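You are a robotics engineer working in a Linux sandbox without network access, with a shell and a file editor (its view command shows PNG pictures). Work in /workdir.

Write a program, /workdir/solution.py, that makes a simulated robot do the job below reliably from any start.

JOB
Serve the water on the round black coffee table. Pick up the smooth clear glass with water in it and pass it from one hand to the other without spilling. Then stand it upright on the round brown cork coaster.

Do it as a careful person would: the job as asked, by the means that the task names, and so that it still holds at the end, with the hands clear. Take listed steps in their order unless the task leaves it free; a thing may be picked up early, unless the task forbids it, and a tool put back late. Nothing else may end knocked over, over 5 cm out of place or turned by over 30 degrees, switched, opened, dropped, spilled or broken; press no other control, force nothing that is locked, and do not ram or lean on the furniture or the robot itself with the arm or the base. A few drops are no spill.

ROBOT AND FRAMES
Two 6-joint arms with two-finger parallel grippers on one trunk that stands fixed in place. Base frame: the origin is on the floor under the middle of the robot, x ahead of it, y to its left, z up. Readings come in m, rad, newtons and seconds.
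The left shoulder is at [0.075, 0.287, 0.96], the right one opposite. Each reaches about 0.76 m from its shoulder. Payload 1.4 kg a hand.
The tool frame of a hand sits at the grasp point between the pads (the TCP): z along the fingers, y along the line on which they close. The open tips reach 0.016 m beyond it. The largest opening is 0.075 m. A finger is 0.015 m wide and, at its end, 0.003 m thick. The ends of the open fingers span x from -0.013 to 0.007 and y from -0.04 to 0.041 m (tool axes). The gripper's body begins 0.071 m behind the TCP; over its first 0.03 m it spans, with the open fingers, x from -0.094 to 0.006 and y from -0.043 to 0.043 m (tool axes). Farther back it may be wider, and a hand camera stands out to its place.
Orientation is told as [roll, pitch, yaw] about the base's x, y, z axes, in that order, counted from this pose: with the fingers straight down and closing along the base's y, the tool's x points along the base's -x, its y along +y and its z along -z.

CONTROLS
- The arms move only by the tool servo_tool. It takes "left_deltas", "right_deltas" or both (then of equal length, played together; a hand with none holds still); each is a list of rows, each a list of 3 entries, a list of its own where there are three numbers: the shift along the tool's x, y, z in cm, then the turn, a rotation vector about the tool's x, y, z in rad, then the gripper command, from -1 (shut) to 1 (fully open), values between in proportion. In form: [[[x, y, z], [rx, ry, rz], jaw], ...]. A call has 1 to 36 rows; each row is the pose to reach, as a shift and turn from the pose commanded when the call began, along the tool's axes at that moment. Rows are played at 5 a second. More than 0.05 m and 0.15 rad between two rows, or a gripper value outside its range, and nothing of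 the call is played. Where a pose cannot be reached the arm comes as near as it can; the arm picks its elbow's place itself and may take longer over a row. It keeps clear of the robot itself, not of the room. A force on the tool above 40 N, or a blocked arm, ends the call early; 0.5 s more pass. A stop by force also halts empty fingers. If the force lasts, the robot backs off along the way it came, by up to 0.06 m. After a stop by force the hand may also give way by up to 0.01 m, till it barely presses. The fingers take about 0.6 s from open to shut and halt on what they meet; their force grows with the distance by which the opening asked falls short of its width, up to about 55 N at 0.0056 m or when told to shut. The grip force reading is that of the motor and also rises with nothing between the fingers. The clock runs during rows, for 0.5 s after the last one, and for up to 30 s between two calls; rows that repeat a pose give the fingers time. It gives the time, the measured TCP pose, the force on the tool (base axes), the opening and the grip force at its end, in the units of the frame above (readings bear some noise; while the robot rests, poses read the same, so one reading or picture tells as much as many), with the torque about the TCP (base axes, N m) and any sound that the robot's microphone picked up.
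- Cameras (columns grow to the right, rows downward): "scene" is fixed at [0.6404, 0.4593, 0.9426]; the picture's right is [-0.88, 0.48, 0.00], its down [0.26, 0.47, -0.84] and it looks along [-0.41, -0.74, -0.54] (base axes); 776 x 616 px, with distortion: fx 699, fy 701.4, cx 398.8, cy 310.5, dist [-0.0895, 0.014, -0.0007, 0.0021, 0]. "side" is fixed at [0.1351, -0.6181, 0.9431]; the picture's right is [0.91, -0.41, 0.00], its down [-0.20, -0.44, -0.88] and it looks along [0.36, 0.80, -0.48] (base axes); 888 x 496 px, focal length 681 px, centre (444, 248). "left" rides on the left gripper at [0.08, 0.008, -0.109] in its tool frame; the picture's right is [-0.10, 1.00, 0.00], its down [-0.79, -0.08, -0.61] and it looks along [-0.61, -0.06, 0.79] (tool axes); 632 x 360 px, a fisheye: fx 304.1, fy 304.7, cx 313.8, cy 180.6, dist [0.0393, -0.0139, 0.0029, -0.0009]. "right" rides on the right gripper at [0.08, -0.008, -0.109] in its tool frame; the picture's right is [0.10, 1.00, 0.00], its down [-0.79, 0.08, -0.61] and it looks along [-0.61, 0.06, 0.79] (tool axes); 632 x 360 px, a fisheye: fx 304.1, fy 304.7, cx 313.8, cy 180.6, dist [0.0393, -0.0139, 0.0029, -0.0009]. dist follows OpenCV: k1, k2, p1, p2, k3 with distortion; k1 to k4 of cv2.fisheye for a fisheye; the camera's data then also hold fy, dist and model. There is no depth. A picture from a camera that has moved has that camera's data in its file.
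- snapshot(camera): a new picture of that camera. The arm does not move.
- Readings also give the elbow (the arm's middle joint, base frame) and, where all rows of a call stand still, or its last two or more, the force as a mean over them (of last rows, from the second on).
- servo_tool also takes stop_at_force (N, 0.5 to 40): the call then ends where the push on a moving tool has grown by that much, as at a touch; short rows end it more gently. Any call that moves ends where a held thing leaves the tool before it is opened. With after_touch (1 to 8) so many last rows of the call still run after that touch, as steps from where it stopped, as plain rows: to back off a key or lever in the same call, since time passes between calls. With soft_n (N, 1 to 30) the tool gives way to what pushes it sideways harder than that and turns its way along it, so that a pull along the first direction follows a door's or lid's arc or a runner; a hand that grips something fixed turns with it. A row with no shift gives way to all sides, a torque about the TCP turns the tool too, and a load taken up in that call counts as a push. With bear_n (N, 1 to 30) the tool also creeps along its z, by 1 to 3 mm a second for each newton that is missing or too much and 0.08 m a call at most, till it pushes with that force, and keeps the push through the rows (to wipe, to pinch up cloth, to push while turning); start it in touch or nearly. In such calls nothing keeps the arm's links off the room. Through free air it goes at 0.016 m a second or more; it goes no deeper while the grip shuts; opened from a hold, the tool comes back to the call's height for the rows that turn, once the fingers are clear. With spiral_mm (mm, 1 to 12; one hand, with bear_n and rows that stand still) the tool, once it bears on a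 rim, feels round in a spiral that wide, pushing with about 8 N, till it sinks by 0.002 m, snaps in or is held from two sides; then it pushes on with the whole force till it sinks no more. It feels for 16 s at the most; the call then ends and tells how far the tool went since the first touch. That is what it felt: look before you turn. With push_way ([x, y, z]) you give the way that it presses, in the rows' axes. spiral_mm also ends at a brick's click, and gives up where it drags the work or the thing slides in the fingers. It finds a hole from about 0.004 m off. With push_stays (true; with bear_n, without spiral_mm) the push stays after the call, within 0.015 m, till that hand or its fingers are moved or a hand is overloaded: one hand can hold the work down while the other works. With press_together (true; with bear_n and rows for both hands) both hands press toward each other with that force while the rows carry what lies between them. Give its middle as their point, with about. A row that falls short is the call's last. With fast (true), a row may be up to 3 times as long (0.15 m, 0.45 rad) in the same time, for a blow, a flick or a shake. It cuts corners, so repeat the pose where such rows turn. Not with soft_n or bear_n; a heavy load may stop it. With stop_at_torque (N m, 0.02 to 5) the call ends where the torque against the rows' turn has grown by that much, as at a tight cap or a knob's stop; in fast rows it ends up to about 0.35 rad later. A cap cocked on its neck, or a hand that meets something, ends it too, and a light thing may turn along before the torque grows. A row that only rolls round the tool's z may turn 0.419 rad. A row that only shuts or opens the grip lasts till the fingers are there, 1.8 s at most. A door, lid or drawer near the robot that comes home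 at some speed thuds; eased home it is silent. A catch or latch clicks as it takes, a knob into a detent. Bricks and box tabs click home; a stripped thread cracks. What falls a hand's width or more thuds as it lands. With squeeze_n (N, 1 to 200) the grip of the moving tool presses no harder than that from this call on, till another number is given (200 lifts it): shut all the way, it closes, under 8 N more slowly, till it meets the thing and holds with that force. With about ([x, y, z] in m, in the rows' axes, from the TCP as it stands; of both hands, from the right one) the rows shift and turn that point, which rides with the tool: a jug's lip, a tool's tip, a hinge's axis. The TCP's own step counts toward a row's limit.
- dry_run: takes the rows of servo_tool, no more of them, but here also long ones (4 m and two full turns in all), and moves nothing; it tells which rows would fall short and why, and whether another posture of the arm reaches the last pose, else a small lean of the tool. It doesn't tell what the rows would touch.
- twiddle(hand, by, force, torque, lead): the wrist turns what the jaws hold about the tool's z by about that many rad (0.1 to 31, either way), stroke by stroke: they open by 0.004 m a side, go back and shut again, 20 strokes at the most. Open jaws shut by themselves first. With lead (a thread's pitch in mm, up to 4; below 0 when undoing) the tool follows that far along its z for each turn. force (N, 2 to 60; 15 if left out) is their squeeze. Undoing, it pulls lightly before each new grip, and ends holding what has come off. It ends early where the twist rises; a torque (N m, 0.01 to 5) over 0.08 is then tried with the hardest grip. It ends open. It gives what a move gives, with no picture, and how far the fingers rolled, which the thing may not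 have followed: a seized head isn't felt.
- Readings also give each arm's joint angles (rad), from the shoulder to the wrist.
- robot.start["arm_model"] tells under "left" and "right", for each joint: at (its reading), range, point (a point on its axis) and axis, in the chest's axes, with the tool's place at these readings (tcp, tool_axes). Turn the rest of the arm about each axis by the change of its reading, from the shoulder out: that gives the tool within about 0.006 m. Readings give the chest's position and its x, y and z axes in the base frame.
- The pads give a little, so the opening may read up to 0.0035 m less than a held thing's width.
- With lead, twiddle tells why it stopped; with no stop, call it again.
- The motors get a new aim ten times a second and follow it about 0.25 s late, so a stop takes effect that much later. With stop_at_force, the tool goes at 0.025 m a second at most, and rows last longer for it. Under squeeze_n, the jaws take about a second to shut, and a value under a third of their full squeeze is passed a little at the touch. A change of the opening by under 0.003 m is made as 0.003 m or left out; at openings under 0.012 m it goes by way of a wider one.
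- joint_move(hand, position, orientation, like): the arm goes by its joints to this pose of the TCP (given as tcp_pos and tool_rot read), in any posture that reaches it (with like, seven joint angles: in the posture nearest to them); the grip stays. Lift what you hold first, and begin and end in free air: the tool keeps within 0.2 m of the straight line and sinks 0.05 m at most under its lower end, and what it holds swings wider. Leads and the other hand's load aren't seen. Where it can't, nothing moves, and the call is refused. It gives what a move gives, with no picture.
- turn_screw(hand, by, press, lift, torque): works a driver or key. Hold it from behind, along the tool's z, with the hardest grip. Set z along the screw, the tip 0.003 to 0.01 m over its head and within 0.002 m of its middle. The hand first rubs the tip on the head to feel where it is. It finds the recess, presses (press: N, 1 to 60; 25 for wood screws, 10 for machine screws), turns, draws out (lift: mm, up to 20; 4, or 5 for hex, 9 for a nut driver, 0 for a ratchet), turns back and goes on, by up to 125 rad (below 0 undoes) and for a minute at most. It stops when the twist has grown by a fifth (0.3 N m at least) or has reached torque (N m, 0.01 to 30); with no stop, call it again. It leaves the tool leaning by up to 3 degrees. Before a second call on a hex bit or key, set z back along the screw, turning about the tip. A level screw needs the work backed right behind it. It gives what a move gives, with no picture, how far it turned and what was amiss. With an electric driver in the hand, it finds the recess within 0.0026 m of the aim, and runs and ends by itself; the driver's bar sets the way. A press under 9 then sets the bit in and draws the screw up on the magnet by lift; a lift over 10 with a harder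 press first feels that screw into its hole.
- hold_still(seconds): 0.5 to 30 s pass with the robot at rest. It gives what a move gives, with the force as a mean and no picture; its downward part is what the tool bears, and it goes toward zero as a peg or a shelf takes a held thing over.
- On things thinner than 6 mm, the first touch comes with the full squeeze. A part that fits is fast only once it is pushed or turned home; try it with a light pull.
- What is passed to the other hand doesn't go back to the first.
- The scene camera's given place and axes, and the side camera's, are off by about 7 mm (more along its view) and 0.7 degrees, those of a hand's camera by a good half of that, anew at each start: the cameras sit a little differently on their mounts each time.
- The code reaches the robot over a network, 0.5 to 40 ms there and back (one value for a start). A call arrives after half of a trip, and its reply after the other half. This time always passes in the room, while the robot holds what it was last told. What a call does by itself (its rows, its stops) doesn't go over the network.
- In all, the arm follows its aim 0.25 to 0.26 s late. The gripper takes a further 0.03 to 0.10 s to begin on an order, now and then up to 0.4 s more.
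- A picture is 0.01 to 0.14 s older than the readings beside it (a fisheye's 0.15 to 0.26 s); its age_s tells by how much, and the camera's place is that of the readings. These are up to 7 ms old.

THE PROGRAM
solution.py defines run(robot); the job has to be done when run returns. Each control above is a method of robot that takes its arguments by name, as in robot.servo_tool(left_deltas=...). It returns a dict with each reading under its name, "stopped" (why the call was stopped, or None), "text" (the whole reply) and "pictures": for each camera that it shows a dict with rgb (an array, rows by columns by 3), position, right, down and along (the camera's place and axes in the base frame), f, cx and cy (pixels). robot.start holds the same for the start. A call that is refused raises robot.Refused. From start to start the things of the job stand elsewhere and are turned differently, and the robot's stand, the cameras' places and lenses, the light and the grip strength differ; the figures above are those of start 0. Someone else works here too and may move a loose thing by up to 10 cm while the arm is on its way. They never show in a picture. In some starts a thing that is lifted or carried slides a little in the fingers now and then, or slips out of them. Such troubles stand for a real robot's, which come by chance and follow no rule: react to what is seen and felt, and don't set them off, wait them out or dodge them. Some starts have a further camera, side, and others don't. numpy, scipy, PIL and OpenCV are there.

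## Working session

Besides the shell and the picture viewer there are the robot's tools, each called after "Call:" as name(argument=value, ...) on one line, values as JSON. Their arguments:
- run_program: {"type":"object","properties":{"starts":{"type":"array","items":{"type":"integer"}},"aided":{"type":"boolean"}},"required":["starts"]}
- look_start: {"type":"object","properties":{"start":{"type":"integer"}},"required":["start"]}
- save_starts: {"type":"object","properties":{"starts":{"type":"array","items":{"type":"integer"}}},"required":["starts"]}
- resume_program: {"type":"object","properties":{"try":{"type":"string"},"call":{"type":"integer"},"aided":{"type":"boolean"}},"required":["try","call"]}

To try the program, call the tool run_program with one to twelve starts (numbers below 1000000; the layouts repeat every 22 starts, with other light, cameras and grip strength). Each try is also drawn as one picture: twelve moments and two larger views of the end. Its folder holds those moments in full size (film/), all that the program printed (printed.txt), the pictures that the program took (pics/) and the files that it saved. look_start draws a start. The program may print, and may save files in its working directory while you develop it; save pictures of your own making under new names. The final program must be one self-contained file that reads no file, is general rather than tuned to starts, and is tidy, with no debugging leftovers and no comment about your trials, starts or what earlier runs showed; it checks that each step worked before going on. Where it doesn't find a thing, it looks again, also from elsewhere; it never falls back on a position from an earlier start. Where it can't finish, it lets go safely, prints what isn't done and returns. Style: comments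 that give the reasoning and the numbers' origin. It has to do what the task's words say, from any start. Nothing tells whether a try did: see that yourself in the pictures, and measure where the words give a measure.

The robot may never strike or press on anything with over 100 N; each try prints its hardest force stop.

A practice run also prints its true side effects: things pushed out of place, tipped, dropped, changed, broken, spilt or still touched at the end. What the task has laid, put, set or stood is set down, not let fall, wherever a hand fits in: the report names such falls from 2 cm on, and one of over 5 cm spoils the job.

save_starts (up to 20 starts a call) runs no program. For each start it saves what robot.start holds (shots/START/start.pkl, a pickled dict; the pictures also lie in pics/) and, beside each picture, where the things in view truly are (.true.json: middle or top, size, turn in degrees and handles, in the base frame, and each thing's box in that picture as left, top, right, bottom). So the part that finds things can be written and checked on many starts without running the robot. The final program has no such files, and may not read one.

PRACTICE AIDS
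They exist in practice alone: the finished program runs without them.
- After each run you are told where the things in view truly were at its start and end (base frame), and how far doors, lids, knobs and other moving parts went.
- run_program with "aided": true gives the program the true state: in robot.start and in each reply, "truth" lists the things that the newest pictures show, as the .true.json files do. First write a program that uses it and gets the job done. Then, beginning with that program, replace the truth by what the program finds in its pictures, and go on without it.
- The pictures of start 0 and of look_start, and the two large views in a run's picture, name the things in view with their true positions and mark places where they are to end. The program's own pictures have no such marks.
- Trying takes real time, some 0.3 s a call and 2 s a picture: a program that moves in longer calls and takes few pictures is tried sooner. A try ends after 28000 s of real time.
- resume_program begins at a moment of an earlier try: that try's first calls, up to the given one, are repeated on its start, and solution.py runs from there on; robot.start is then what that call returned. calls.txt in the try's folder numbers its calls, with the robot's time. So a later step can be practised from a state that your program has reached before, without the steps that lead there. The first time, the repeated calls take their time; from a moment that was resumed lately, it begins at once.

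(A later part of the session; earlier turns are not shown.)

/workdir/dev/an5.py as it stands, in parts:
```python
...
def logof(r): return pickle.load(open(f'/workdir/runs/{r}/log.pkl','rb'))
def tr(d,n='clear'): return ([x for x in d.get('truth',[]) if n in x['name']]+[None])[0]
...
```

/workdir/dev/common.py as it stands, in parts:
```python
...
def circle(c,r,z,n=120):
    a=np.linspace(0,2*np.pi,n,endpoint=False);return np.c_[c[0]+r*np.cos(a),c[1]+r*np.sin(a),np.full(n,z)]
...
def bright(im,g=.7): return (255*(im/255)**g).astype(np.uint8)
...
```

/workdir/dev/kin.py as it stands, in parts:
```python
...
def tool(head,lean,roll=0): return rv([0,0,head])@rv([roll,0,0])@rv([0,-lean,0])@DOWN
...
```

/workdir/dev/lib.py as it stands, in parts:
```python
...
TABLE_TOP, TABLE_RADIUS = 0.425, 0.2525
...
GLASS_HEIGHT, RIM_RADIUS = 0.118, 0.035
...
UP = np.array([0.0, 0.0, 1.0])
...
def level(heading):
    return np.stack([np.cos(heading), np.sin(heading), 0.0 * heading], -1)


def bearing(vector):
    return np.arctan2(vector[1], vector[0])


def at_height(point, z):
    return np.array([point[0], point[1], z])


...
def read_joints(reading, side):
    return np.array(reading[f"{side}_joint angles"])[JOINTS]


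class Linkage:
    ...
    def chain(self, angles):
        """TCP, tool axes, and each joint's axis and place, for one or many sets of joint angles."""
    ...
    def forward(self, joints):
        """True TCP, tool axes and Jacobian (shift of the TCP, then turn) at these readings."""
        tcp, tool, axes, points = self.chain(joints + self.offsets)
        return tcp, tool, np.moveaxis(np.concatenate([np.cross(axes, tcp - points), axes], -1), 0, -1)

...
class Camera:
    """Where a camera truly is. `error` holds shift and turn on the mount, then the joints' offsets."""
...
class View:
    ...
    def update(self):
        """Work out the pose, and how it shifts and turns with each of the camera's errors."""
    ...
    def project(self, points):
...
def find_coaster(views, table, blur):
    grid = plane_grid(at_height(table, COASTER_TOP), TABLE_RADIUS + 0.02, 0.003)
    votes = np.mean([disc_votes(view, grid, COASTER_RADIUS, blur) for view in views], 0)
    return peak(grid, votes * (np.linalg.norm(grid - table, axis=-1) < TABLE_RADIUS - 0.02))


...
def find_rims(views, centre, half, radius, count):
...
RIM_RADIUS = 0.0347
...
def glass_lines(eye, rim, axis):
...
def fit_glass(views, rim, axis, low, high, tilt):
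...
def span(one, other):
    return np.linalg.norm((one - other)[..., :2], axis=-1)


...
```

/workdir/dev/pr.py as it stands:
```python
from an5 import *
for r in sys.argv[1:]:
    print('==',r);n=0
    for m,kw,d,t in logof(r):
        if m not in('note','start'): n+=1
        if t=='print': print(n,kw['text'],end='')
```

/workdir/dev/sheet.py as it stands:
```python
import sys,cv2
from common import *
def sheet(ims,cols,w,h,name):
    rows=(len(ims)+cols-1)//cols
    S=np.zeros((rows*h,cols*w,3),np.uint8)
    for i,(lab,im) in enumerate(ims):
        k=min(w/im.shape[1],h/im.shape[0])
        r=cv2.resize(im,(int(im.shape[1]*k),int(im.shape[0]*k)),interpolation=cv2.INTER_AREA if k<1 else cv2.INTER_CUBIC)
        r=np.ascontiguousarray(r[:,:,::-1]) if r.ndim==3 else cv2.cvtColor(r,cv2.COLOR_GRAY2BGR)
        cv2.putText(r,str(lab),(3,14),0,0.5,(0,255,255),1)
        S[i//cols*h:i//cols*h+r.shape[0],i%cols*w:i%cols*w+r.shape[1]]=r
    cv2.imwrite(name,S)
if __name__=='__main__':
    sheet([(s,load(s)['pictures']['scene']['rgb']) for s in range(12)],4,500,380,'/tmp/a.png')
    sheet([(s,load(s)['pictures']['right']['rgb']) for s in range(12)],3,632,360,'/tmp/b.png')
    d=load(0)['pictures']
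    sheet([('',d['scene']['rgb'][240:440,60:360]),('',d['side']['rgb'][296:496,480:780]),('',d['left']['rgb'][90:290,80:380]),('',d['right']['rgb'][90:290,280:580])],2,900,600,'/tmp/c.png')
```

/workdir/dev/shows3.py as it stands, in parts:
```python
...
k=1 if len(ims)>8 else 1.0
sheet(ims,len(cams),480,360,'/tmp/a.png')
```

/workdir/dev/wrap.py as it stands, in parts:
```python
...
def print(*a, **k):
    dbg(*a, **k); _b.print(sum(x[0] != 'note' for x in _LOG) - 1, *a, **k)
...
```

Call:
run_program(starts=[3,102,105,108,110,104,107,13,14,18], aided=true)

```text
start 3: the program ran to its end; ended at 129 s after 122 calls; force stops 0; side effects: none; picture: runs/013_start3/film.png
truly, at the start (base frame, m): used clear glass middle [0.485, -0.126, 0.484], turned 66.0 degrees; coaster middle [0.438, 0.057, 0.428], turned 126.0 degrees; used amber glass middle [0.635, -0.141, 0.486], turned 45.0 degrees; used paper cup middle [0.591, 0.124, 0.464], turned 10.0 degrees; used smoked glass middle [0.726, 0.082, 0.486], turned 45.0 degrees; used paper cup middle [0.723, -0.019, 0.464], turned 165.0 degrees
truly, at the end (base frame, m): used clear glass middle [0.44, 0.054, 0.49], turned 70.0 degrees; coaster middle [0.439, 0.056, 0.428], turned 126.0 degrees; used paper cup middle [0.591, 0.124, 0.464], turned 10.0 degrees; used amber glass middle [0.635, -0.141, 0.486], turned 45.0 degrees; used smoked glass middle [0.726, 0.082, 0.486], turned 45.0 degrees; used paper cup middle [0.723, -0.019, 0.464], turned 165.0 degrees; round coffee table middle [0.59, -0.011, 0.212], turned 45.0 degrees
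122 Done: the glass was passed from hand to hand and stands on the coaster.
122 cpu 20

start 102: the program ran to its end; ended at 181 s after 163 calls; force stops 0; side effects: none; picture: runs/013_start102/film.png
truly, at the start (base frame, m): used clear glass middle [0.576, -0.004, 0.484], turned -90.0 degrees; coaster middle [0.42, 0.051, 0.428], turned 48.0 degrees; used paper cup middle [0.596, 0.132, 0.464], turned 10.0 degrees; used amber glass middle [0.639, -0.133, 0.486], turned 45.0 degrees; used paper cup middle [0.727, -0.011, 0.464], turned 165.0 degrees
truly, at the end (base frame, m): used clear glass middle [0.418, 0.049, 0.49], turned -75.0 degrees; coaster middle [0.42, 0.051, 0.428], turned 48.0 degrees; used paper cup middle [0.596, 0.132, 0.464], turned 10.0 degrees; used amber glass middle [0.639, -0.133, 0.486], turned 45.0 degrees; used smoked glass middle [0.73, 0.091, 0.486], turned 45.0 degrees; used paper cup middle [0.727, -0.011, 0.464], turned 165.0 degrees; round coffee table middle [0.595, -0.002, 0.212], turned 45.0 degrees
51 Setback: stopped in row 8 (right hand): the held thing left the tool; the commanded pose is now the measured one.
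163 Done: the glass was passed from hand to hand and stands on the coaster.
163 cpu 28

start 105: the program ran to its end; ended at 59 s after 56 calls; force stops 0; side effects: glass clear is still touched; picture: runs/013_start105/film.png
truly, at the start (base frame, m): used clear glass middle [0.375, -0.036, 0.484], turned -155.0 degrees; coaster middle [0.503, 0.034, 0.428], turned -38.0 degrees; used paper cup middle [0.551, 0.164, 0.464], turned 10.0 degrees; used amber glass middle [0.595, -0.101, 0.486], turned 45.0 degrees; used smoked glass middle [0.686, 0.123, 0.486], turned 45.0 degrees; used paper cup middle [0.683, 0.021, 0.464], turned 165.0 degrees; round coffee table middle [0.55, 0.03, 0.212], turned 45.0 degrees
truly, at the end (base frame, m): used clear glass middle [0.5, -0.074, 0.547], turned 173.0 degrees; coaster middle [0.503, 0.034, 0.428], turned -38.0 degrees; used amber glass middle [0.595, -0.101, 0.486], turned 45.0 degrees; used paper cup middle [0.683, 0.021, 0.464], turned 165.0 degrees; used paper cup middle [0.551, 0.164, 0.464], turned 10.0 degrees; round coffee table middle [0.55, 0.03, 0.212], turned 45.0 degrees; used smoked glass middle [0.686, 0.123, 0.486], turned 45.0 degrees
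51 Setback: the right arm did not get where it was sent.
52 Setback: the right arm did not get where it was sent.
53 Setback: the right arm did not get where it was sent.
54 Setback: the right arm did not get where it was sent.
55 Setback: the right arm did not get where it was sent.
56 Setback: the right arm did not get where it was sent.
56 Not done
56 cpu 10

start 108: the program ran to its end; ended at 186 s after 169 calls; force stops 0; side effects: none; picture: runs/013_start108/film.png
truly, at the start (base frame, m): used clear glass middle [0.517, -0.059, 0.484], turned -37.0 degrees; coaster middle [0.553, 0.078, 0.428], turned -74.0 degrees; used amber glass middle [0.549, -0.228, 0.486], turned 0.0 degrees; used paper cup middle [0.697, -0.204, 0.464], turned 120.0 degrees; used smoked glass middle [0.771, -0.134, 0.486], turned 0.0 degrees; used paper cup middle [0.706, -0.01, 0.464], turned -35.0 degrees; round coffee table middle [0.61, -0.104, 0.212], turned 0.0 degrees
truly, at the end (base frame, m): used clear glass middle [0.555, 0.079, 0.49], turned 10.0 degrees; coaster middle [0.553, 0.078, 0.428], turned -74.0 degrees; used amber glass middle [0.549, -0.228, 0.486], turned 0.0 degrees; used paper cup middle [0.697, -0.204, 0.464], turned 120.0 degrees; used paper cup middle [0.706, -0.01, 0.464], turned -35.0 degrees; used smoked glass middle [0.771, -0.134, 0.486], turned 0.0 degrees; round coffee table middle [0.61, -0.104, 0.212], turned 0.0 degrees
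45 Setback: stopped in row 7 (right hand): the held thing left the tool; the commanded pose is now the measured one.
169 Done: the glass was passed from hand to hand and stands on the coaster.
169 cpu 28

start 110: the program ran to its end; ended at 137 s after 128 calls; force stops 0; side effects: none; picture: runs/013_start110/film.png
truly, at the start (base frame, m): used clear glass middle [0.474, -0.224, 0.484], turned -46.0 degrees; coaster middle [0.468, -0.021, 0.428], turned 9.0 degrees; used paper cup middle [0.547, 0.083, 0.464], turned 10.0 degrees; used amber glass middle [0.591, -0.182, 0.486], turned 45.0 degrees; used smoked glass middle [0.681, 0.042, 0.486], turned 45.0 degrees; used paper cup middle [0.678, -0.06, 0.464], turned 165.0 degrees
truly, at the end (base frame, m): used clear glass middle [0.465, -0.021, 0.49], turned -19.0 degrees; coaster middle [0.469, -0.022, 0.428], turned 9.0 degrees; used paper cup middle [0.547, 0.083, 0.464], turned 10.0 degrees; used amber glass middle [0.591, -0.182, 0.486], turned 45.0 degrees; used smoked glass middle [0.681, 0.042, 0.486], turned 45.0 degrees; used paper cup middle [0.678, -0.06, 0.464], turned 165.0 degrees; round coffee table middle [0.546, -0.051, 0.212], turned 45.0 degrees
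128 Done: the glass was passed from hand to hand and stands on the coaster.
128 cpu 22

start 104: the program ran to its end; ended at 131 s after 128 calls; force stops 0; side effects: none; picture: runs/013_start104/film.png
truly, at the start (base frame, m): used clear glass middle [0.615, -0.091, 0.484], turned 130.0 degrees; coaster middle [0.503, 0.069, 0.428], turned -142.0 degrees; used amber glass middle [0.728, -0.115, 0.486], turned 45.0 degrees; used paper cup middle [0.684, 0.15, 0.464], turned 10.0 degrees
truly, at the end (base frame, m): used clear glass middle [0.505, 0.068, 0.49], turned -177.0 degrees; coaster middle [0.504, 0.069, 0.428], turned -142.0 degrees; used paper cup middle [0.684, 0.15, 0.464], turned 10.0 degrees; used amber glass middle [0.728, -0.115, 0.486], turned 45.0 degrees; used smoked glass middle [0.819, 0.108, 0.486], turned 45.0 degrees
128 Done: the glass was passed from hand to hand and stands on the coaster.
128 cpu 20

start 107: the program ran to its end; ended at 149 s after 146 calls; force stops 0; side effects: none; picture: runs/013_start107/film.png
truly, at the start (base frame, m): used clear glass middle [0.544, -0.028, 0.484], turned -14.0 degrees; coaster middle [0.568, 0.139, 0.428], turned 125.0 degrees; used paper cup middle [0.718, 0.184, 0.464], turned 10.0 degrees
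truly, at the end (base frame, m): used clear glass middle [0.57, 0.138, 0.49], turned 2.0 degrees; coaster middle [0.568, 0.139, 0.428], turned 125.0 degrees; used paper cup middle [0.718, 0.184, 0.464], turned 10.0 degrees; used amber glass middle [0.762, -0.081, 0.486], turned 45.0 degrees
128 Setback: the clear glass was not found standing on the table.
146 Done: the glass was passed from hand to hand and stands on the coaster.
146 cpu 25

start 13: the program ran to its end; ended at 130 s after 122 calls; force stops 0; side effects: none; picture: runs/013_start13/film.png
truly, at the start (base frame, m): used clear glass middle [0.397, 0.12, 0.484], turned 40.0 degrees; coaster middle [0.367, 0.244, 0.428], turned -142.0 degrees; used paper cup middle [0.492, 0.294, 0.464], turned 10.0 degrees; used amber glass middle [0.536, 0.028, 0.486], turned 45.0 degrees; used smoked glass middle [0.627, 0.252, 0.486], turned 45.0 degrees; used paper cup middle [0.624, 0.15, 0.464], turned 165.0 degrees; round coffee table middle [0.491, 0.159, 0.212], turned 45.0 degrees
truly, at the end (base frame, m): used clear glass middle [0.367, 0.246, 0.49], turned 35.0 degrees; coaster middle [0.367, 0.244, 0.428], turned -142.0 degrees; used paper cup middle [0.492, 0.294, 0.464], turned 10.0 degrees; used amber glass middle [0.536, 0.028, 0.486], turned 45.0 degrees; used smoked glass middle [0.627, 0.252, 0.486], turned 45.0 degrees; used paper cup middle [0.624, 0.15, 0.464], turned 165.0 degrees; round coffee table middle [0.491, 0.159, 0.212], turned 45.0 degrees
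122 Done: the glass was passed from hand to hand and stands on the coaster.
122 cpu 19

start 14: the program ran to its end; ended at 160 s after 158 calls; force stops 0; side effects: none; picture: runs/013_start14/film.png
truly, at the start (base frame, m): used clear glass middle [0.576, -0.004, 0.484], turned -90.0 degrees; coaster middle [0.42, 0.051, 0.428], turned 48.0 degrees; used paper cup middle [0.596, 0.132, 0.464], turned 10.0 degrees; used amber glass middle [0.639, -0.133, 0.486], turned 45.0 degrees; used smoked glass middle [0.73, 0.091, 0.486], turned 45.0 degrees; used paper cup middle [0.727, -0.011, 0.464], turned 165.0 degrees; round coffee table middle [0.595, -0.002, 0.212], turned 45.0 degrees
truly, at the end (base frame, m): used clear glass middle [0.423, 0.053, 0.49], turned -41.0 degrees; coaster middle [0.42, 0.051, 0.428], turned 48.0 degrees; used paper cup middle [0.596, 0.132, 0.464], turned 10.0 degrees; used amber glass middle [0.639, -0.133, 0.486], turned 45.0 degrees; used smoked glass middle [0.73, 0.091, 0.486], turned 45.0 degrees; used paper cup middle [0.727, -0.011, 0.464], turned 165.0 degrees; round coffee table middle [0.595, -0.002, 0.212], turned 45.0 degrees
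122 Setback: the clear glass was not found standing on the table.
140 Setback: the clear glass was not found standing on the table.
158 Done: the glass was passed from hand to hand and stands on the coaster.
158 cpu 25

start 18: the program ran to its end; ended at 128 s after 116 calls; force stops 0; side effects: none; picture: runs/013_start18/film.png
truly, at the start (base frame, m): used clear glass middle [0.296, -0.094, 0.484], turned -57.0 degrees; coaster middle [0.392, -0.023, 0.428], turned -134.0 degrees; used paper cup middle [0.499, 0.036, 0.464], turned 10.0 degrees; used amber glass middle [0.543, -0.229, 0.486], turned 45.0 degrees; used smoked glass middle [0.634, -0.005, 0.486], turned 45.0 degrees; used paper cup middle [0.631, -0.107, 0.464], turned 165.0 degrees
truly, at the end (base frame, m): used clear glass middle [0.393, -0.024, 0.49], turned -76.0 degrees; coaster middle [0.392, -0.023, 0.428], turned -134.0 degrees; used paper cup middle [0.499, 0.036, 0.464], turned 10.0 degrees; used amber glass middle [0.543, -0.229, 0.486], turned 45.0 degrees; used smoked glass middle [0.634, -0.005, 0.486], turned 45.0 degrees; used paper cup middle [0.631, -0.107, 0.464], turned 165.0 degrees; round coffee table middle [0.498, -0.098, 0.212], turned 45.0 degrees
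116 Done: the glass was passed from hand to hand and stands on the coaster.
116 cpu 19
```

```bash
cd /workdir/dev; python an5.py 013_start105 30 60; cat > /tmp/a.py <<'E'
import sys;sys.path.insert(0,'/workdir/dev')
from an5 import *
np.set_printoptions(formatter={'float':'{:6.3f}'.format},linewidth=220)
L=logof(sys.argv[1]);n=0;s=sys.argv[4]
for m,kw,d,t in L:
    if m not in('note','start'): n+=1
    if m in('servo_tool','hold_still'): last=d;lk=kw
    if t=='state' and int(sys.argv[2])<=n<=int(sys.argv[3]):
        K=Linkage(L[0][2],s,kw[s]['err'][6:]);q=read_joints(last,s)
        print(n,last['clock'],'cmd',kw[s]['cmd'],'q',q,'aim tcp',K.forward(kw[s]['aim'])[0],'tcp',K.forward(q)[0],'wr',K.chain(q)[3][3],last[s+'_wrist_force'])
print(last['text'],K.offsets)
E
cp /tmp/a.py an6.py; python an6.py 013_start105 36 56 right; python pr.py 013_start107 013_start14
```

```text
      ## standing [ 0.1 -0.4 -0.2] [0.6 0.1] 0.45
 33  34.7  <module>>pick_up>move |r [  54   -0  -19] ln 70.0 rl  0.3 w 75.1 e [  -1    1   -0] t 0 gap 0 
 34  38.4  pick_up>close_on>move |r [  14   -2  -17] ln 70.0 rl  0.5 w 75.1 e [  -2    3   -2] t 0 gap 0 
 35  40.0 ck_up>close_on>set_jaw |r [  13   -2  -18] ln 70.1 rl  0.3 w 72.7 e [  -1    1   -1] t 0 gap 0 
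 36  41.5   pick_up>shift_weight |r [  14   -1  -18] ln 70.2 rl -0.1 w 72.7 e [  -0    0   -1] t 0 gap 0 
 37  43.4  <module>>pick_up>move |r [  13   -2  -19] ln 69.8 rl  0.4 w 72.7 e [  -1    1   -1] t 1 gap 39 
 38  44.4         pick_up>settle |r [  13   -2  -18] ln 70.2 rl -0.3 w 72.7 e [   1   -2    0] t 0 gap 41 
 39  45.3         pick_up>settle |r [  13   -2  -18] ln 70.0 rl -0.0 w 72.7 e [  -1    2    0] t 0 gap 41 
 40  46.3 le>>pick_up>watch>look |r [  13   -2  -18] ln 70.0 rl -0.0 w 72.7 e [  -1    2    0] t 0 gap 41 
      ## watch right [-4.5  1.3 -1.3] [-1.2 -0.9  0. ] 0.45 gap 41 coaster [-1.  3. -0.] 0.35
      ## pass 0.96 [0.501 0.036 0.431] 15.0 25.0
 45  51.5   pass_over>carry>move |r [  14    1  -18] ln 71.1 rl -1.4 w 72.7 e [   1   -2    2] t 2 gap 42 
 46  52.5 _over>carry>watch>look |r [  15    1  -18] ln 71.1 rl -1.4 w 72.7 e [   1   -2    2] t 2 gap 42 
      ## watch right [-8.  -1.2 -3.9] [ 0.7 -1.2 -0. ] 0.42 gap 45 coaster [-1. -0. -0.] 0.4
 51  55.0   pass_over>carry>move |r [  14   -1  -18] ln 70.7 rl -1.4 w 72.7 e [ -36    4    4] t 1 gap 41 
      ## Setback: the right arm did not get where it was sent.
 52  55.8 >>let_go>set_down>move |r [  14   -1  -18] ln 71.3 rl -1.7 w 72.7 e [   4   -0   28] t 2 gap 44 
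      ## Setback: the right arm did not get where it was sent.
 53  56.5 >>let_go>set_down>move |r [  14    1  -19] ln 72.2 rl -2.0 w 72.7 e [   4    1   32] t 3 gap 46 
      ## Setback: the right arm did not get where it was sent.
 54  57.3 >>let_go>set_down>move |r [  15    1  -18] ln 72.6 rl -2.2 w 72.7 e [   1    3   33] t 3 gap 48 
      ## Setback: the right arm did not get where it was sent.
 55  58.0 >>let_go>set_down>move |r [  15    0  -18] ln 73.7 rl -2.9 w 72.7 e [   5    0   39] t 4 gap 54 
      ## Setback: the right arm did not get where it was sent.
 56  58.7 >>let_go>set_down>move |r [  15    1  -18] ln 74.9 rl -3.7 w 72.7 e [   4   -0   48] t 6 gap 63 
      ## Setback: the right arm did not get where it was sent.
      ## Not done
36 41.5 cmd [ 0.397  1.813  1.650 -1.361  0.639 -0.470] q [ 0.394  1.826  1.653 -1.326  0.656 -0.468] aim tcp [ 0.373 -0.042  0.503] tcp [ 0.373 -0.042  0.502] wr [ 0.292 -0.204  0.642] [-0.7, -0.2, 1.4]
37 43.4 cmd [ 0.397  1.642  1.837 -1.389  0.638 -0.471] q [ 0.396  1.669  1.840 -1.344  0.660 -0.469] aim tcp [ 0.373 -0.042  0.543] tcp [ 0.371 -0.042  0.542] wr [ 0.292 -0.203  0.684] [-0.5, 0.4, -6.7]
38 44.4 cmd [ 0.397  1.642  1.827 -1.395  0.638 -0.471] q [ 0.396  1.669  1.831 -1.349  0.660 -0.469] aim tcp [ 0.373 -0.042  0.543] tcp [ 0.375 -0.041  0.543] wr [ 0.294 -0.202  0.684] [0.3, -0.4, -4.4]
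39 45.3 cmd [ 0.397  1.642  1.842 -1.395  0.638 -0.471] q [ 0.396  1.669  1.845 -1.358  0.660 -0.468] aim tcp [ 0.373 -0.042  0.543] tcp [ 0.371 -0.042  0.543] wr [ 0.290 -0.204  0.684] [-0.2, -1.0, -5.2]
40 46.3 cmd [ 0.397  1.642  1.842 -1.395  0.638 -0.471] q [ 0.396  1.669  1.845 -1.358  0.660 -0.468] aim tcp [ 0.373 -0.042  0.543] tcp [ 0.371 -0.042  0.543] wr [ 0.290 -0.204  0.684] [-0.3, -0.5, -5.2]
45 51.5 cmd [ 0.266  1.711  1.736 -1.539  0.921 -0.262] q [ 0.265  1.712  1.742 -1.471  0.920 -0.269] aim tcp [ 0.460 -0.098  0.542] tcp [ 0.462 -0.098  0.544] wr [ 0.314 -0.231  0.671] [-0.8, 0.5, 0.3]
46 52.5 cmd [ 0.266  1.711  1.736 -1.539  0.921 -0.262] q [ 0.264  1.712  1.742 -1.471  0.920 -0.269] aim tcp [ 0.460 -0.098  0.542] tcp [ 0.462 -0.099  0.544] wr [ 0.314 -0.231  0.671] [-1.2, 0.3, 0.6]
51 55.0 cmd [ 0.443  1.742  1.627 -1.557  1.405 -0.021] q [ 0.283  1.714  1.735 -1.477  0.977 -0.241] aim tcp [ 0.491 -0.069  0.539] tcp [ 0.466 -0.096  0.543] wr [ 0.314 -0.226  0.671] [-0.1, -1.1, 1.0]
52 55.8 cmd [ 0.264  1.812  1.588 -1.500  0.932 -0.208] q [ 0.281  1.714  1.723 -1.477  0.972 -0.241] aim tcp [ 0.468 -0.098  0.517] tcp [ 0.470 -0.095  0.546] wr [ 0.317 -0.226  0.671] [-0.8, -1.2, -1.1]
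53 56.5 cmd [ 0.263  1.811  1.567 -1.478  0.929 -0.209] q [ 0.279  1.712  1.710 -1.477  0.960 -0.241] aim tcp [ 0.473 -0.097  0.517] tcp [ 0.475 -0.093  0.549] wr [ 0.321 -0.225  0.671] [-0.8, -0.3, -1.8]
54 57.3 cmd [ 0.264  1.810  1.540 -1.448  0.921 -0.213] q [ 0.278  1.712  1.702 -1.475  0.948 -0.244] aim tcp [ 0.478 -0.094  0.517] tcp [ 0.476 -0.091  0.550] wr [ 0.323 -0.225  0.671] [-1.2, -0.4, -5.3]
55 58.0 cmd [ 0.264  1.809  1.527 -1.430  0.911 -0.219] q [ 0.278  1.707  1.686 -1.475  0.939 -0.246] aim tcp [ 0.480 -0.092  0.517] tcp [ 0.483 -0.088  0.556] wr [ 0.328 -0.224  0.672] [-1.6, 0.3, -5.1]
56 58.7 cmd [ 0.265  1.810  1.486 -1.388  0.903 -0.223] q [ 0.276  1.691  1.679 -1.475  0.927 -0.248] aim tcp [ 0.488 -0.088  0.517] tcp [ 0.491 -0.085  0.565] wr [ 0.335 -0.222  0.676] [-1.6, 0.3, -5.2]
clock: 58.7
left_tcp_pos: [0.3676, 0.0957, 0.6972]
left_tool_rot: [0.071, -0.548, -1.154]
left_wrist_force: [-2.1, 0.0, 1.6]
left_moment: [-0.01, 0.0, -0.01]
left_gripper_width: 0.0751
left_finger_force: 0.0
left_joint angles: [0.536, 0.709, 0.0, 2.288, -0.356, 1.325, -0.536]
left_elbow: [0.225, 0.2019, 1.16]
right_tcp_pos: [0.4911, -0.083, 0.5676]
right_tool_rot: [-0.185, -1.309, 1.137]
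right_wrist_force: [-1.6, 0.3, -5.2]
right_moment: [-0.01, 0.02, -0.1]
right_gripper_width: 0.0727
right_finger_force: 57.4
right_joint angles: [0.276, 1.691, 0.0, 1.679, -1.475, 0.927, -0.248]
right_elbow: [0.3308, -0.2229, 0.9281]
right hand out of reach, approached as far as the arm can: row 1 (row 1: joint 4 at its end (1 is at the shoulder); short by 0.009 m and 0.052 rad)
right joints allow a turn about the tool's z of: [2.269, 0.0]
chest position: [0.0002, 0.0, 0.9601]
chest axes: [[1.0, 0.0, 0.0], [0.0, 1.0, 0.0], [0.0, 0.0, 1.0]] [-0.004  0.005 -0.003  0.009 -0.005 -0.024]
== 013_start107
18 coaster [0.576 0.139 0.431] 0.74 18 rim [ 0.555 -0.028  0.545] 0.45 18 obstacles 3
18 standing [-0.  -0.  -1.9] [-0.1  0.3] 0.71
18 pick right 45.0 0.57 70.0
24 standing [-0.2  1.  -0.1] [ 0.4 -0.9] 0.48
32 standing [-0.2 -0.1 -0.9] [-0.7  0.4] 0.49
44 watch right [-0.1 -0.3  0.2] [1.  0.1 0. ] 0.38 gap 42 coaster [ 0. -0. -0.] 0.32
44 pass 0.5 [0.512 0.08  0.428] 50.0 25.0
50 watch right [ 0.4 -0.2 -0.4] [ 1.7 -1.  -0. ] 0.35 gap 48 coaster [ 0. -3. -0.] 0.34
56 watch right [-0.4 -0.8 -0. ] [ 1.5 -0.4 -0. ] 0.35 gap 48 coaster [ 0. -0. -0.] 0.34
62 watch right [0.9 0.5 1.5] [-0.9 -0.9  0. ] 0.35 gap 48 coaster [ 0. -0. -0.] 0.41
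71 watch right [ 0.6  3.2 -1.2] [-0.9 -0.9  0. ] 0.3 gap 50 coaster [ 3. -3. -0.] 0.31
89 watch left [ 0.6  1.1 -0.3] [ 6.  -1.2 -0.1] 0.42 gap 51 coaster [ 3. -3. -0.] 0.41
95 watch left [3. 1. 0.] [ 6.6 -3.  -0.2] 0.36 gap 41 coaster [ 0. -3. -0.] 0.36
101 watch left [2.2 1.2 0.9] [ 6.  -3.3 -0.2] 0.33 gap 39 coaster [ 0. -3. -0.] 0.39
107 sunk [1.6 1.4 1.7]
128 coaster [0.565 0.135 0.431] 0.43 128 rim [0.577 0.135 0.545] 0.16 128 Setback: the clear glass was not found standing on the table.
146 coaster [0.568 0.131 0.431] 0.44 146 rim [0.586 0.135 0.545] 0.25 146 obstacles 1
146 standing [-4.2  2.6  4.5] [-1.1  0.6] 0.41
146 Done: the glass was passed from hand to hand and stands on the coaster.
== 013_start14
18 coaster [0.417 0.047 0.431] 0.8 18 rim [ 0.567 -0.004  0.545] 0.43 18 obstacles 4
18 standing [ 1.   1.9 -2.7] [-0.3  0.5] 0.72
18 pick right 30.0 0.18 70.0
24 standing [ 0.2 -2.2  0.3] [ 0.4 -0. ] 0.48
32 standing [ 1.5 -0.2  2.8] [-0.1  0.1] 0.48
44 watch right [ 2.4 -0.2  1.9] [-0.3 -0.6  0. ] 0.44 gap 40 coaster [-0. -2. -0.] 0.41
44 pass 0.96 [0.411 0.05  0.431] 75.0 25.0
50 watch right [1.3 1.  2.2] [-0.7 -0.3  0. ] 0.42 gap 40 coaster [-0.  1. -0.] 0.36
56 watch right [2.1 0.1 2.8] [-0.5 -0.4  0. ] 0.45 gap 40 coaster [-0.  1. -0.] 0.33
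62 watch right [1.6 0.3 2.2] [-0.6 -0.3  0. ] 0.35 gap 43 coaster [-0.  1. -0.] 0.34
71 watch right [ 2.5 -2.4  3.6] [-0.4 -0.2  0. ] 0.36 gap 41 coaster [-0. -2. -0.] 0.26
89 watch left [-0.2  0.5 -1.6] [6.6 2.2 0.1] 0.44 gap 45 coaster [-0. -2. -0.] 0.5
95 watch left [-2.   0.9 -1. ] [6.1 2.  0.1] 0.45 gap 39 coaster [-0. -2. -0.] 0.51
101 sunk [1.3 0.2 0.6]
122 coaster [0.424 0.047 0.431] 0.45 122 rim [0.421 0.048 0.545] 0.19 122 Setback: the clear glass was not found standing on the table.
140 coaster [0.422 0.044 0.431] 0.47 140 rim [0.42  0.056 0.545] 0.18 140 Setback: the clear glass was not found standing on the table.
158 coaster [0.42  0.047 0.431] 0.5 158 rim [0.415 0.05  0.545] 0.32 158 obstacles 4
158 standing [-0.9  2.9  3.5] [-0.7  0.8] 0.62
158 Done: the glass was passed from hand to hand and stands on the coaster.
```

View /workdir/runs/013_start105/film.png

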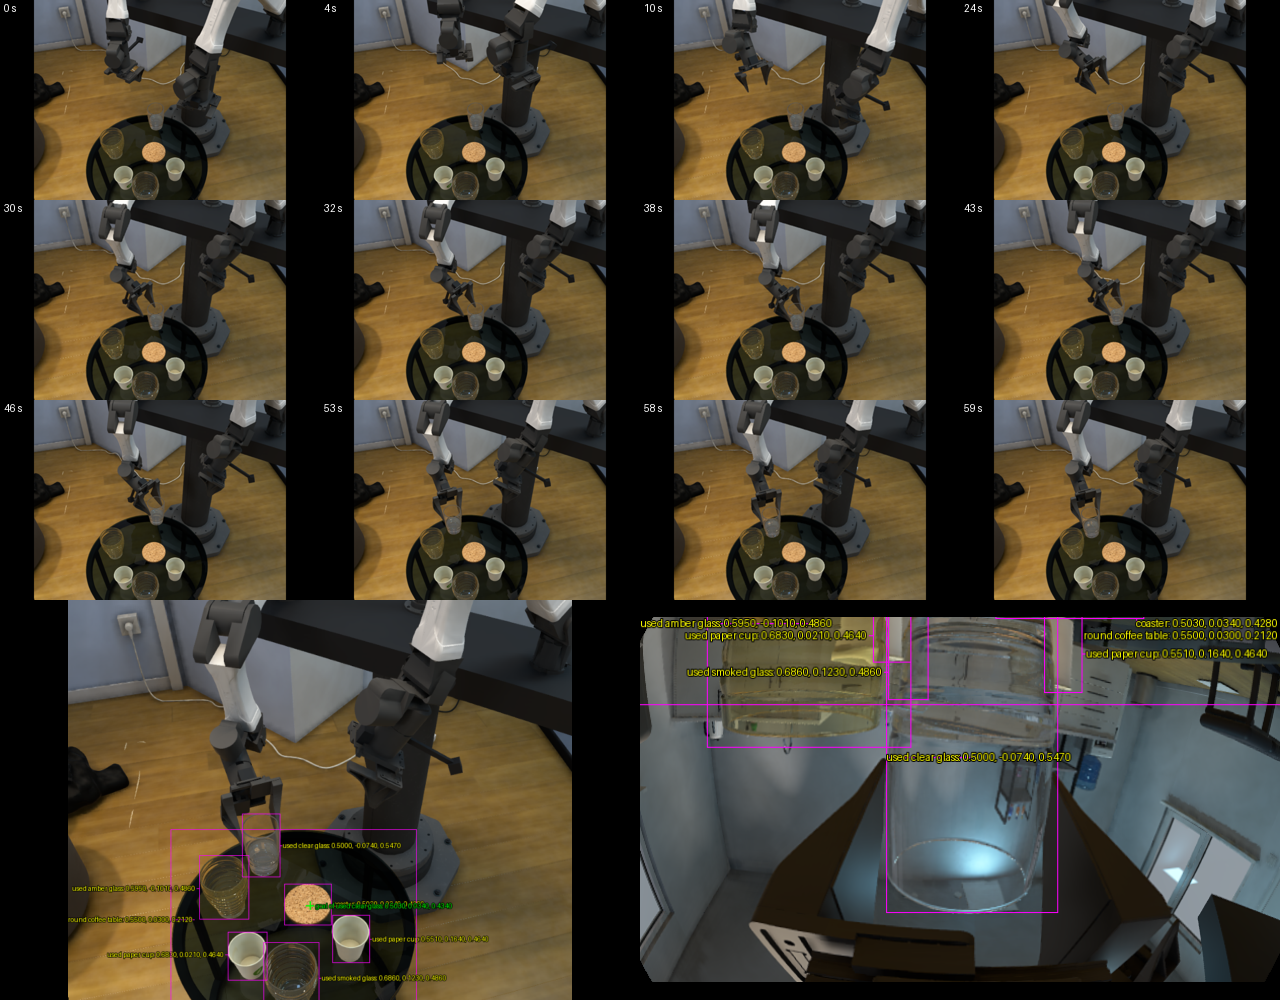

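```bash
cd /workdir/dev; cat > looks.py <<'E'
from an5 import *
def looks(r):
    """yield (n, tag, views, reading, found, later-closed reading)"""
    L=logof(r);st=L[0][2];n=0;found=None;out=[]
    for i,(m,kw,d,t) in enumerate(L):
        if m not in('note','start'): n+=1
        if m in('servo_tool','hold_still'): last=d;tag=t
        if t=='found': found=kw
        if t=='look':
            cams={c:Camera(st,c) for c in st['pictures']}
            for c in cams: cams[c].error[:]=kw['errs'][c]
            closed=next((x[2] for x in L[i:] if 'close_on>set_jaw' in x[3]),None)
            out.append(dict(n=n,tag=tag,views=[],reading=last,found=found,closed=closed,truth=[],start=st))
        if m=='snapshot': out[-1]['views'].append(View(cams[kw['camera']],d['pictures'][kw['camera']],last));out[-1]['truth']+=d.get('truth',[])
    return out
def runs(*p): return sorted(os.path.basename(f) for q in p for f in glob.glob(f'/workdir/runs/{q}*'))
E
cat > /tmp/a.py <<'E'
import sys;sys.path.insert(0,'/workdir/dev')
from looks import *
rng=np.random.default_rng(0)
for r in runs('012','013'):
  for k in looks(r):
    if not k['tag'].endswith('pick_up>look'): continue
    V=k['views'];own=[v for v in V if v.camera.name=='right'][0];g=k['found']['g']+GLASS_HEIGHT*UP;o=r+' %3d'%k['n']
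    w=np.array([.012,.012,.006]);rim,ax,s=fit_glass(V,g,UP,-w,w,.1)
    o+=' fit %.2f moved'%s
    for d in (.02,.03,.05,.08):
        o+=' %.2f'%max(fit_glass(V,g+d*level(rng.uniform(0,7)),UP,-w,w,.1)[2] for _ in range(1))
    f=find_rims(V,g,.16,RIM_RADIUS,2);o+=' | rims %4.0f %.2f, %4.0f %.2f'%(1000*span(f[0][0],g),f[0][1],1000*span(f[1][0],g),f[1][1])
    if own.tcp[2]<.53:
        p,R,_=own.camera.linkage.forward(read_joints(k['closed'],'right'));true=(tr(k)['centre']-own.tcp)@own.tool[:,1]-(tr(k['closed'])['centre']-p)@R[:,1]
        w=np.array([.008,.008,.004]);rim2,ax2,s2=fit_glass([own],rim,UP,-w,w,.03)
        o+=' | lat err multi %4.1f own %4.1f (%.2f) depth diff %.1f'%(1000*((rim-.04*UP-own.tcp)@own.tool[:,1]-true),1000*((rim2-.04*ax2-own.tcp)@own.tool[:,1]-true),s2,1000*(rim2-rim)@level(bearing(own.tool[:,2])))
    print(o,flush=True)
E
python /tmp/a.py
```

```text
012_start0  20 fit 0.42 moved 0.41 0.14 0.06 0.13 | rims    6 0.27,   99 0.10
012_start0  28 fit 0.40 moved 0.39 0.12 0.08 0.11 | rims    4 0.31,  149 0.14 | lat err multi -4.4 own -0.9 (0.37) depth diff 2.6
012_start109  20 fit 0.39 moved 0.37 0.13 0.08 0.08 | rims    6 0.22,  149 0.15
012_start109  28 fit 0.41 moved 0.26 0.12 0.05 0.08 | rims    4 0.31,  150 0.26 | lat err multi  5.0 own -0.6 (0.37) depth diff 2.2
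012_start6  20 fit 0.52 moved 0.37 0.19 0.20 0.14 | rims    1 0.32,   75 0.14
012_start6  28 fit 0.53 moved 0.35 0.25 0.14 0.11 | rims    1 0.37,  179 0.15 | lat err multi -2.9 own -0.3 (0.37) depth diff -6.4
013_start102  20 fit 0.49 moved 0.42 0.21 0.13 0.14 | rims    4 0.34,  175 0.30
013_start102  28 fit 0.48 moved 0.40 0.20 0.11 0.11 | rims    4 0.37,  175 0.28 | lat err multi  1.0 own  0.7 (0.50) depth diff -1.3
013_start102  73 fit 0.46 moved 0.35 0.22 0.07 0.05 | rims    3 0.19,  202 0.14
013_start102  81 fit 0.42 moved 0.31 0.14 0.08 0.07 | rims    3 0.22,  201 0.16 | lat err multi -3.9 own  0.3 (0.31) depth diff -3.9
013_start104  20 fit 0.48 moved 0.40 0.30 0.07 0.15 | rims    3 0.34,  112 0.15
013_start104  28 fit 0.54 moved 0.41 0.19 0.09 0.11 | rims    3 0.36,  166 0.15 | lat err multi  3.1 own -0.9 (0.53) depth diff -2.2
013_start105  20 fit 0.44 moved 0.35 0.11 0.06 0.15 | rims    1 0.30,  145 0.16
013_start105  28 fit 0.45 moved 0.31 0.18 0.09 0.07 | rims    1 0.26,  146 0.18 | lat err multi -3.5 own -3.0 (0.41) depth diff 1.0
013_start107  20 fit 0.48 moved 0.37 0.25 0.10 0.14 | rims    1 0.39,  142 0.13
013_start107  28 fit 0.49 moved 0.29 0.21 0.13 0.11 | rims    1 0.38,  154 0.14 | lat err multi  0.1 own  1.0 (0.33) depth diff 4.5
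013_start108  20 fit 0.62 moved 0.48 0.20 0.07 0.13 | rims    1 0.53,  188 0.17
013_start108  28 fit 0.58 moved 0.49 0.32 0.06 0.15 | rims    1 0.50,  150 0.15 | lat err multi -1.9 own  0.1 (0.33) depth diff -0.1
013_start108  67 fit 0.58 moved 0.39 0.24 0.09 0.10 | rims    1 0.46,  157 0.13
013_start108  75 fit 0.57 moved 0.41 0.31 0.10 0.17 | rims    1 0.49,  152 0.15 | lat err multi -1.6 own  0.4 (0.34) depth diff -4.0
013_start110  20 fit 0.41 moved 0.38 0.14 0.07 0.10 | rims    2 0.26,  154 0.13
013_start110  28 fit 0.45 moved 0.27 0.21 0.08 0.04 | rims    2 0.31,  137 0.12 | lat err multi -1.5 own  2.8 (0.39) depth diff -3.5
013_start13  20 fit 0.44 moved 0.40 0.14 0.04 0.08 | rims    2 0.27,  160 0.14
013_start13  28 fit 0.43 moved 0.30 0.10 0.05 0.07 | rims    2 0.28,  167 0.19 | lat err multi -0.3 own -0.4 (0.46) depth diff 0.0
013_start14  20 fit 0.48 moved 0.33 0.24 0.09 0.11 | rims    3 0.38,  172 0.15
013_start14  28 fit 0.48 moved 0.30 0.16 0.06 0.11 | rims    3 0.40,  144 0.17 | lat err multi  0.9 own  0.3 (0.49) depth diff 0.3
013_start18  20 fit 0.46 moved 0.34 0.23 0.12 0.17 | rims    1 0.36,  158 0.12
013_start18  28 fit 0.49 moved 0.32 0.21 0.08 0.14 | rims    1 0.44,  168 0.13 | lat err multi -5.0 own -0.6 (0.47) depth diff -2.8
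013_start3  20 fit 0.41 moved 0.30 0.14 0.11 0.09 | rims    4 0.27,  159 0.12
013_start3  28 fit 0.45 moved 0.31 0.19 0.07 0.04 | rims    1 0.30,  161 0.13 | lat err multi -2.4 own  2.2 (0.44) depth diff -1.9
```

```bash
cd /workdir/dev; cat > /tmp/a.py <<'E'
import sys;sys.path.insert(0,'/workdir/dev')
from looks import *
import time
ims=[]
for r in runs('012','013'):
  K=looks(r);S=[k for k in K if k['tag'].endswith('survey>look')];k0=K[4];T=k0['found']['T']
  for i in range(0,len(S),4):
    V=[v for k in S[i:i+4] for v in k['views']];last=S[i+3]
    for v in V:
        v.camera.error[:]=[u for u in k0['views'] if u.camera.name==v.camera.name][0].camera.error;v.update()
    C,sc=find_coaster(V,T,.004);off=at_height(k0['found']['C']-tr(k0,'coaster')['centre'],0)
    o='%-13s %d C %.2f %s'%(r,i//4,sc,1000*(C-off-tr(S[i],'coaster')['centre'])[:2])
    for rim,s in find_rims(V,T+.121*UP,TABLE_RADIUS,RIM_RADIUS,3):
        w=np.array([.012,.012,.008]);r2,ax,s2=fit_glass(V[-4:],rim,UP,-w,w,.12)
        near=min([t for k in S[i:i+4] for t in k['truth']],key=lambda t:span(rim,t['centre']+off));o+=' | %.2f %.2f %s %3.0f'%(s,s2,near['name'][5:9],1000*span(r2,near['centre']+off))
    print(o,flush=True)
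  k=K[5];own=[v for v in k['views'] if v.camera.name=='right'][0]
  if r[9:] in('105','110','3','109'):
    w=np.array([.008,.008,.004]);rim,ax,s2=fit_glass([own],k['found']['g']+GLASS_HEIGHT*UP,UP,-w,w,.03)
    im=cv2.resize(bright(own.data['rgb']),None,fx=2,fy=2,interpolation=cv2.INTER_CUBIC)
    for l in glass_lines(own.position,rim[None],ax[None]):
        for u in own.project(l).reshape(-1,2): cv2.circle(im,tuple(((u+.5)*2).astype(int)),1,(255,0,0),-1)
    ims.append((r,im[:,400:880]))
sheet(ims,4,480,720,'/tmp/a.png')
E
python /tmp/a.py
```

```text
012_start0    0 C 0.61 [   0   -0] | 0.24 0.59 clea   4 | 0.18 0.31 ambe   5 | 0.10 0.23 smok   5
012_start0    1 C 0.42 [  -3   -3] | 0.39 0.60 clea   0 | 0.18 0.28 ambe   5 | 0.10 0.28 smok  11
012_start109  0 C 0.58 [   0   -0] | 0.30 0.59 clea   2 | 0.20 0.30 ambe   7 | 0.10 0.26 smok  12
012_start109  1 C 0.36 [   0   -3] | 0.34 0.45 clea   1 | 0.21 0.32 ambe   2 | 0.12 0.24 smok   9
012_start6    0 C 0.60 [  -0   -1] | 0.30 0.52 clea   2 | 0.19 0.34 ambe   4 | 0.10 0.15 clea  79
012_start6    1 C 0.33 [  -0    0] | 0.33 0.46 clea   1 | 0.15 0.29 ambe   1 | 0.13 0.23 smok  10
013_start102  0 C 0.57 [   0   -1] | 0.26 0.65 clea   4 | 0.16 0.26 ambe   2 | 0.12 0.20 smok  10
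013_start102  1 C 0.42 [   0   -1] | 0.27 0.43 clea  10 | 0.15 0.21 ambe   9 | 0.13 0.18 pape  72
013_start102  2 C 0.38 [   0   -4] | 0.22 0.57 er   3 | 0.14 0.32 ambe   7 | 0.10 0.17 smok  10
013_start104  0 C 0.62 [   1   -2] | 0.29 0.62 clea   3 | 0.12 0.23 ambe   9 | 0.09 0.16 smok  12
013_start104  1 C 0.34 [   0   -2] | 0.24 0.46 clea   1 | 0.13 0.18 ambe   3 | 0.09 0.25 pape 116
013_start105  0 C 0.53 [  -1   -0] | 0.38 0.60 clea   2 | 0.15 0.30 ambe   6 | 0.13 0.24 smok   9
013_start107  0 C 0.53 [   0   -0] | 0.34 0.71 clea   1 | 0.12 0.36 ambe  14 | 0.10 0.19 pape  70
013_start107  1 C 0.28 [  -3   -3] | 0.17 0.27 clea   4 | 0.10 0.07 er  69 | 0.10 0.08 ambe  33
013_start107  2 C 0.31 [  -3   -0] | 0.24 0.42 clea   2 | 0.10 0.12 smok   8 | 0.09 0.12 er 122
013_start108  0 C 0.48 [   1    1] | 0.35 0.69 clea   1 | 0.16 0.19 ambe   5 | 0.10 0.08 er  73
013_start108  1 C 0.47 [   1   -2] | 0.31 0.70 clea   1 | 0.17 0.19 ambe   7 | 0.12 0.17 smok   3
013_start108  2 C 0.38 [   1   -2] | 0.33 0.54 clea   1 | 0.13 0.25 ambe  10 | 0.09 0.16 smok   3
013_start110  0 C 0.65 [   0    0] | 0.25 0.59 clea   4 | 0.20 0.29 ambe   6 | 0.11 0.24 smok  10
013_start110  1 C 0.44 [  -1   -2] | 0.46 0.53 clea   1 | 0.20 0.23 ambe   3 | 0.11 0.26 smok  11
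013_start13   0 C 0.37 [  -1   -0] | 0.40 0.58 clea   2 | 0.18 0.29 ambe   7 | 0.15 0.18 smok   6
013_start13   1 C 0.25 [  -1   -0] | 0.32 0.30 clea   5 | 0.21 0.31 ambe   8 | 0.12 0.14 smok   7
013_start14   0 C 0.65 [  -0   -2] | 0.35 0.67 clea   4 | 0.17 0.25 ambe   5 | 0.10 0.24 smok   9
013_start14   1 C 0.37 [  -0   -2] | 0.20 0.47 clea   1 | 0.17 0.22 ambe   2 | 0.11 0.10 er  66
013_start14   2 C 0.38 [  -0   -2] | 0.18 0.50 clea   1 | 0.13 0.23 ambe   9 | 0.09 0.06 er  87
013_start14   3 C 0.42 [  -0   -2] | 0.31 0.53 clea   1 | 0.17 0.27 ambe   5 | 0.10 0.19 smok   5
013_start18   0 C 0.65 [  -0   -0] | 0.31 0.54 clea   0 | 0.21 0.29 ambe  10 | 0.14 0.30 smok   3
013_start18   1 C 0.44 [  -0   -0] | 0.40 0.66 clea   2 | 0.20 0.22 ambe   4 | 0.13 0.25 smok   2
013_start3    0 C 0.59 [  -0   -1] | 0.30 0.63 clea   0 | 0.21 0.26 ambe   6 | 0.09 0.15 clea  70
013_start3    1 C 0.40 [   2    0] | 0.37 0.64 clea   1 | 0.21 0.27 ambe   8 | 0.10 0.22 smok  12
```

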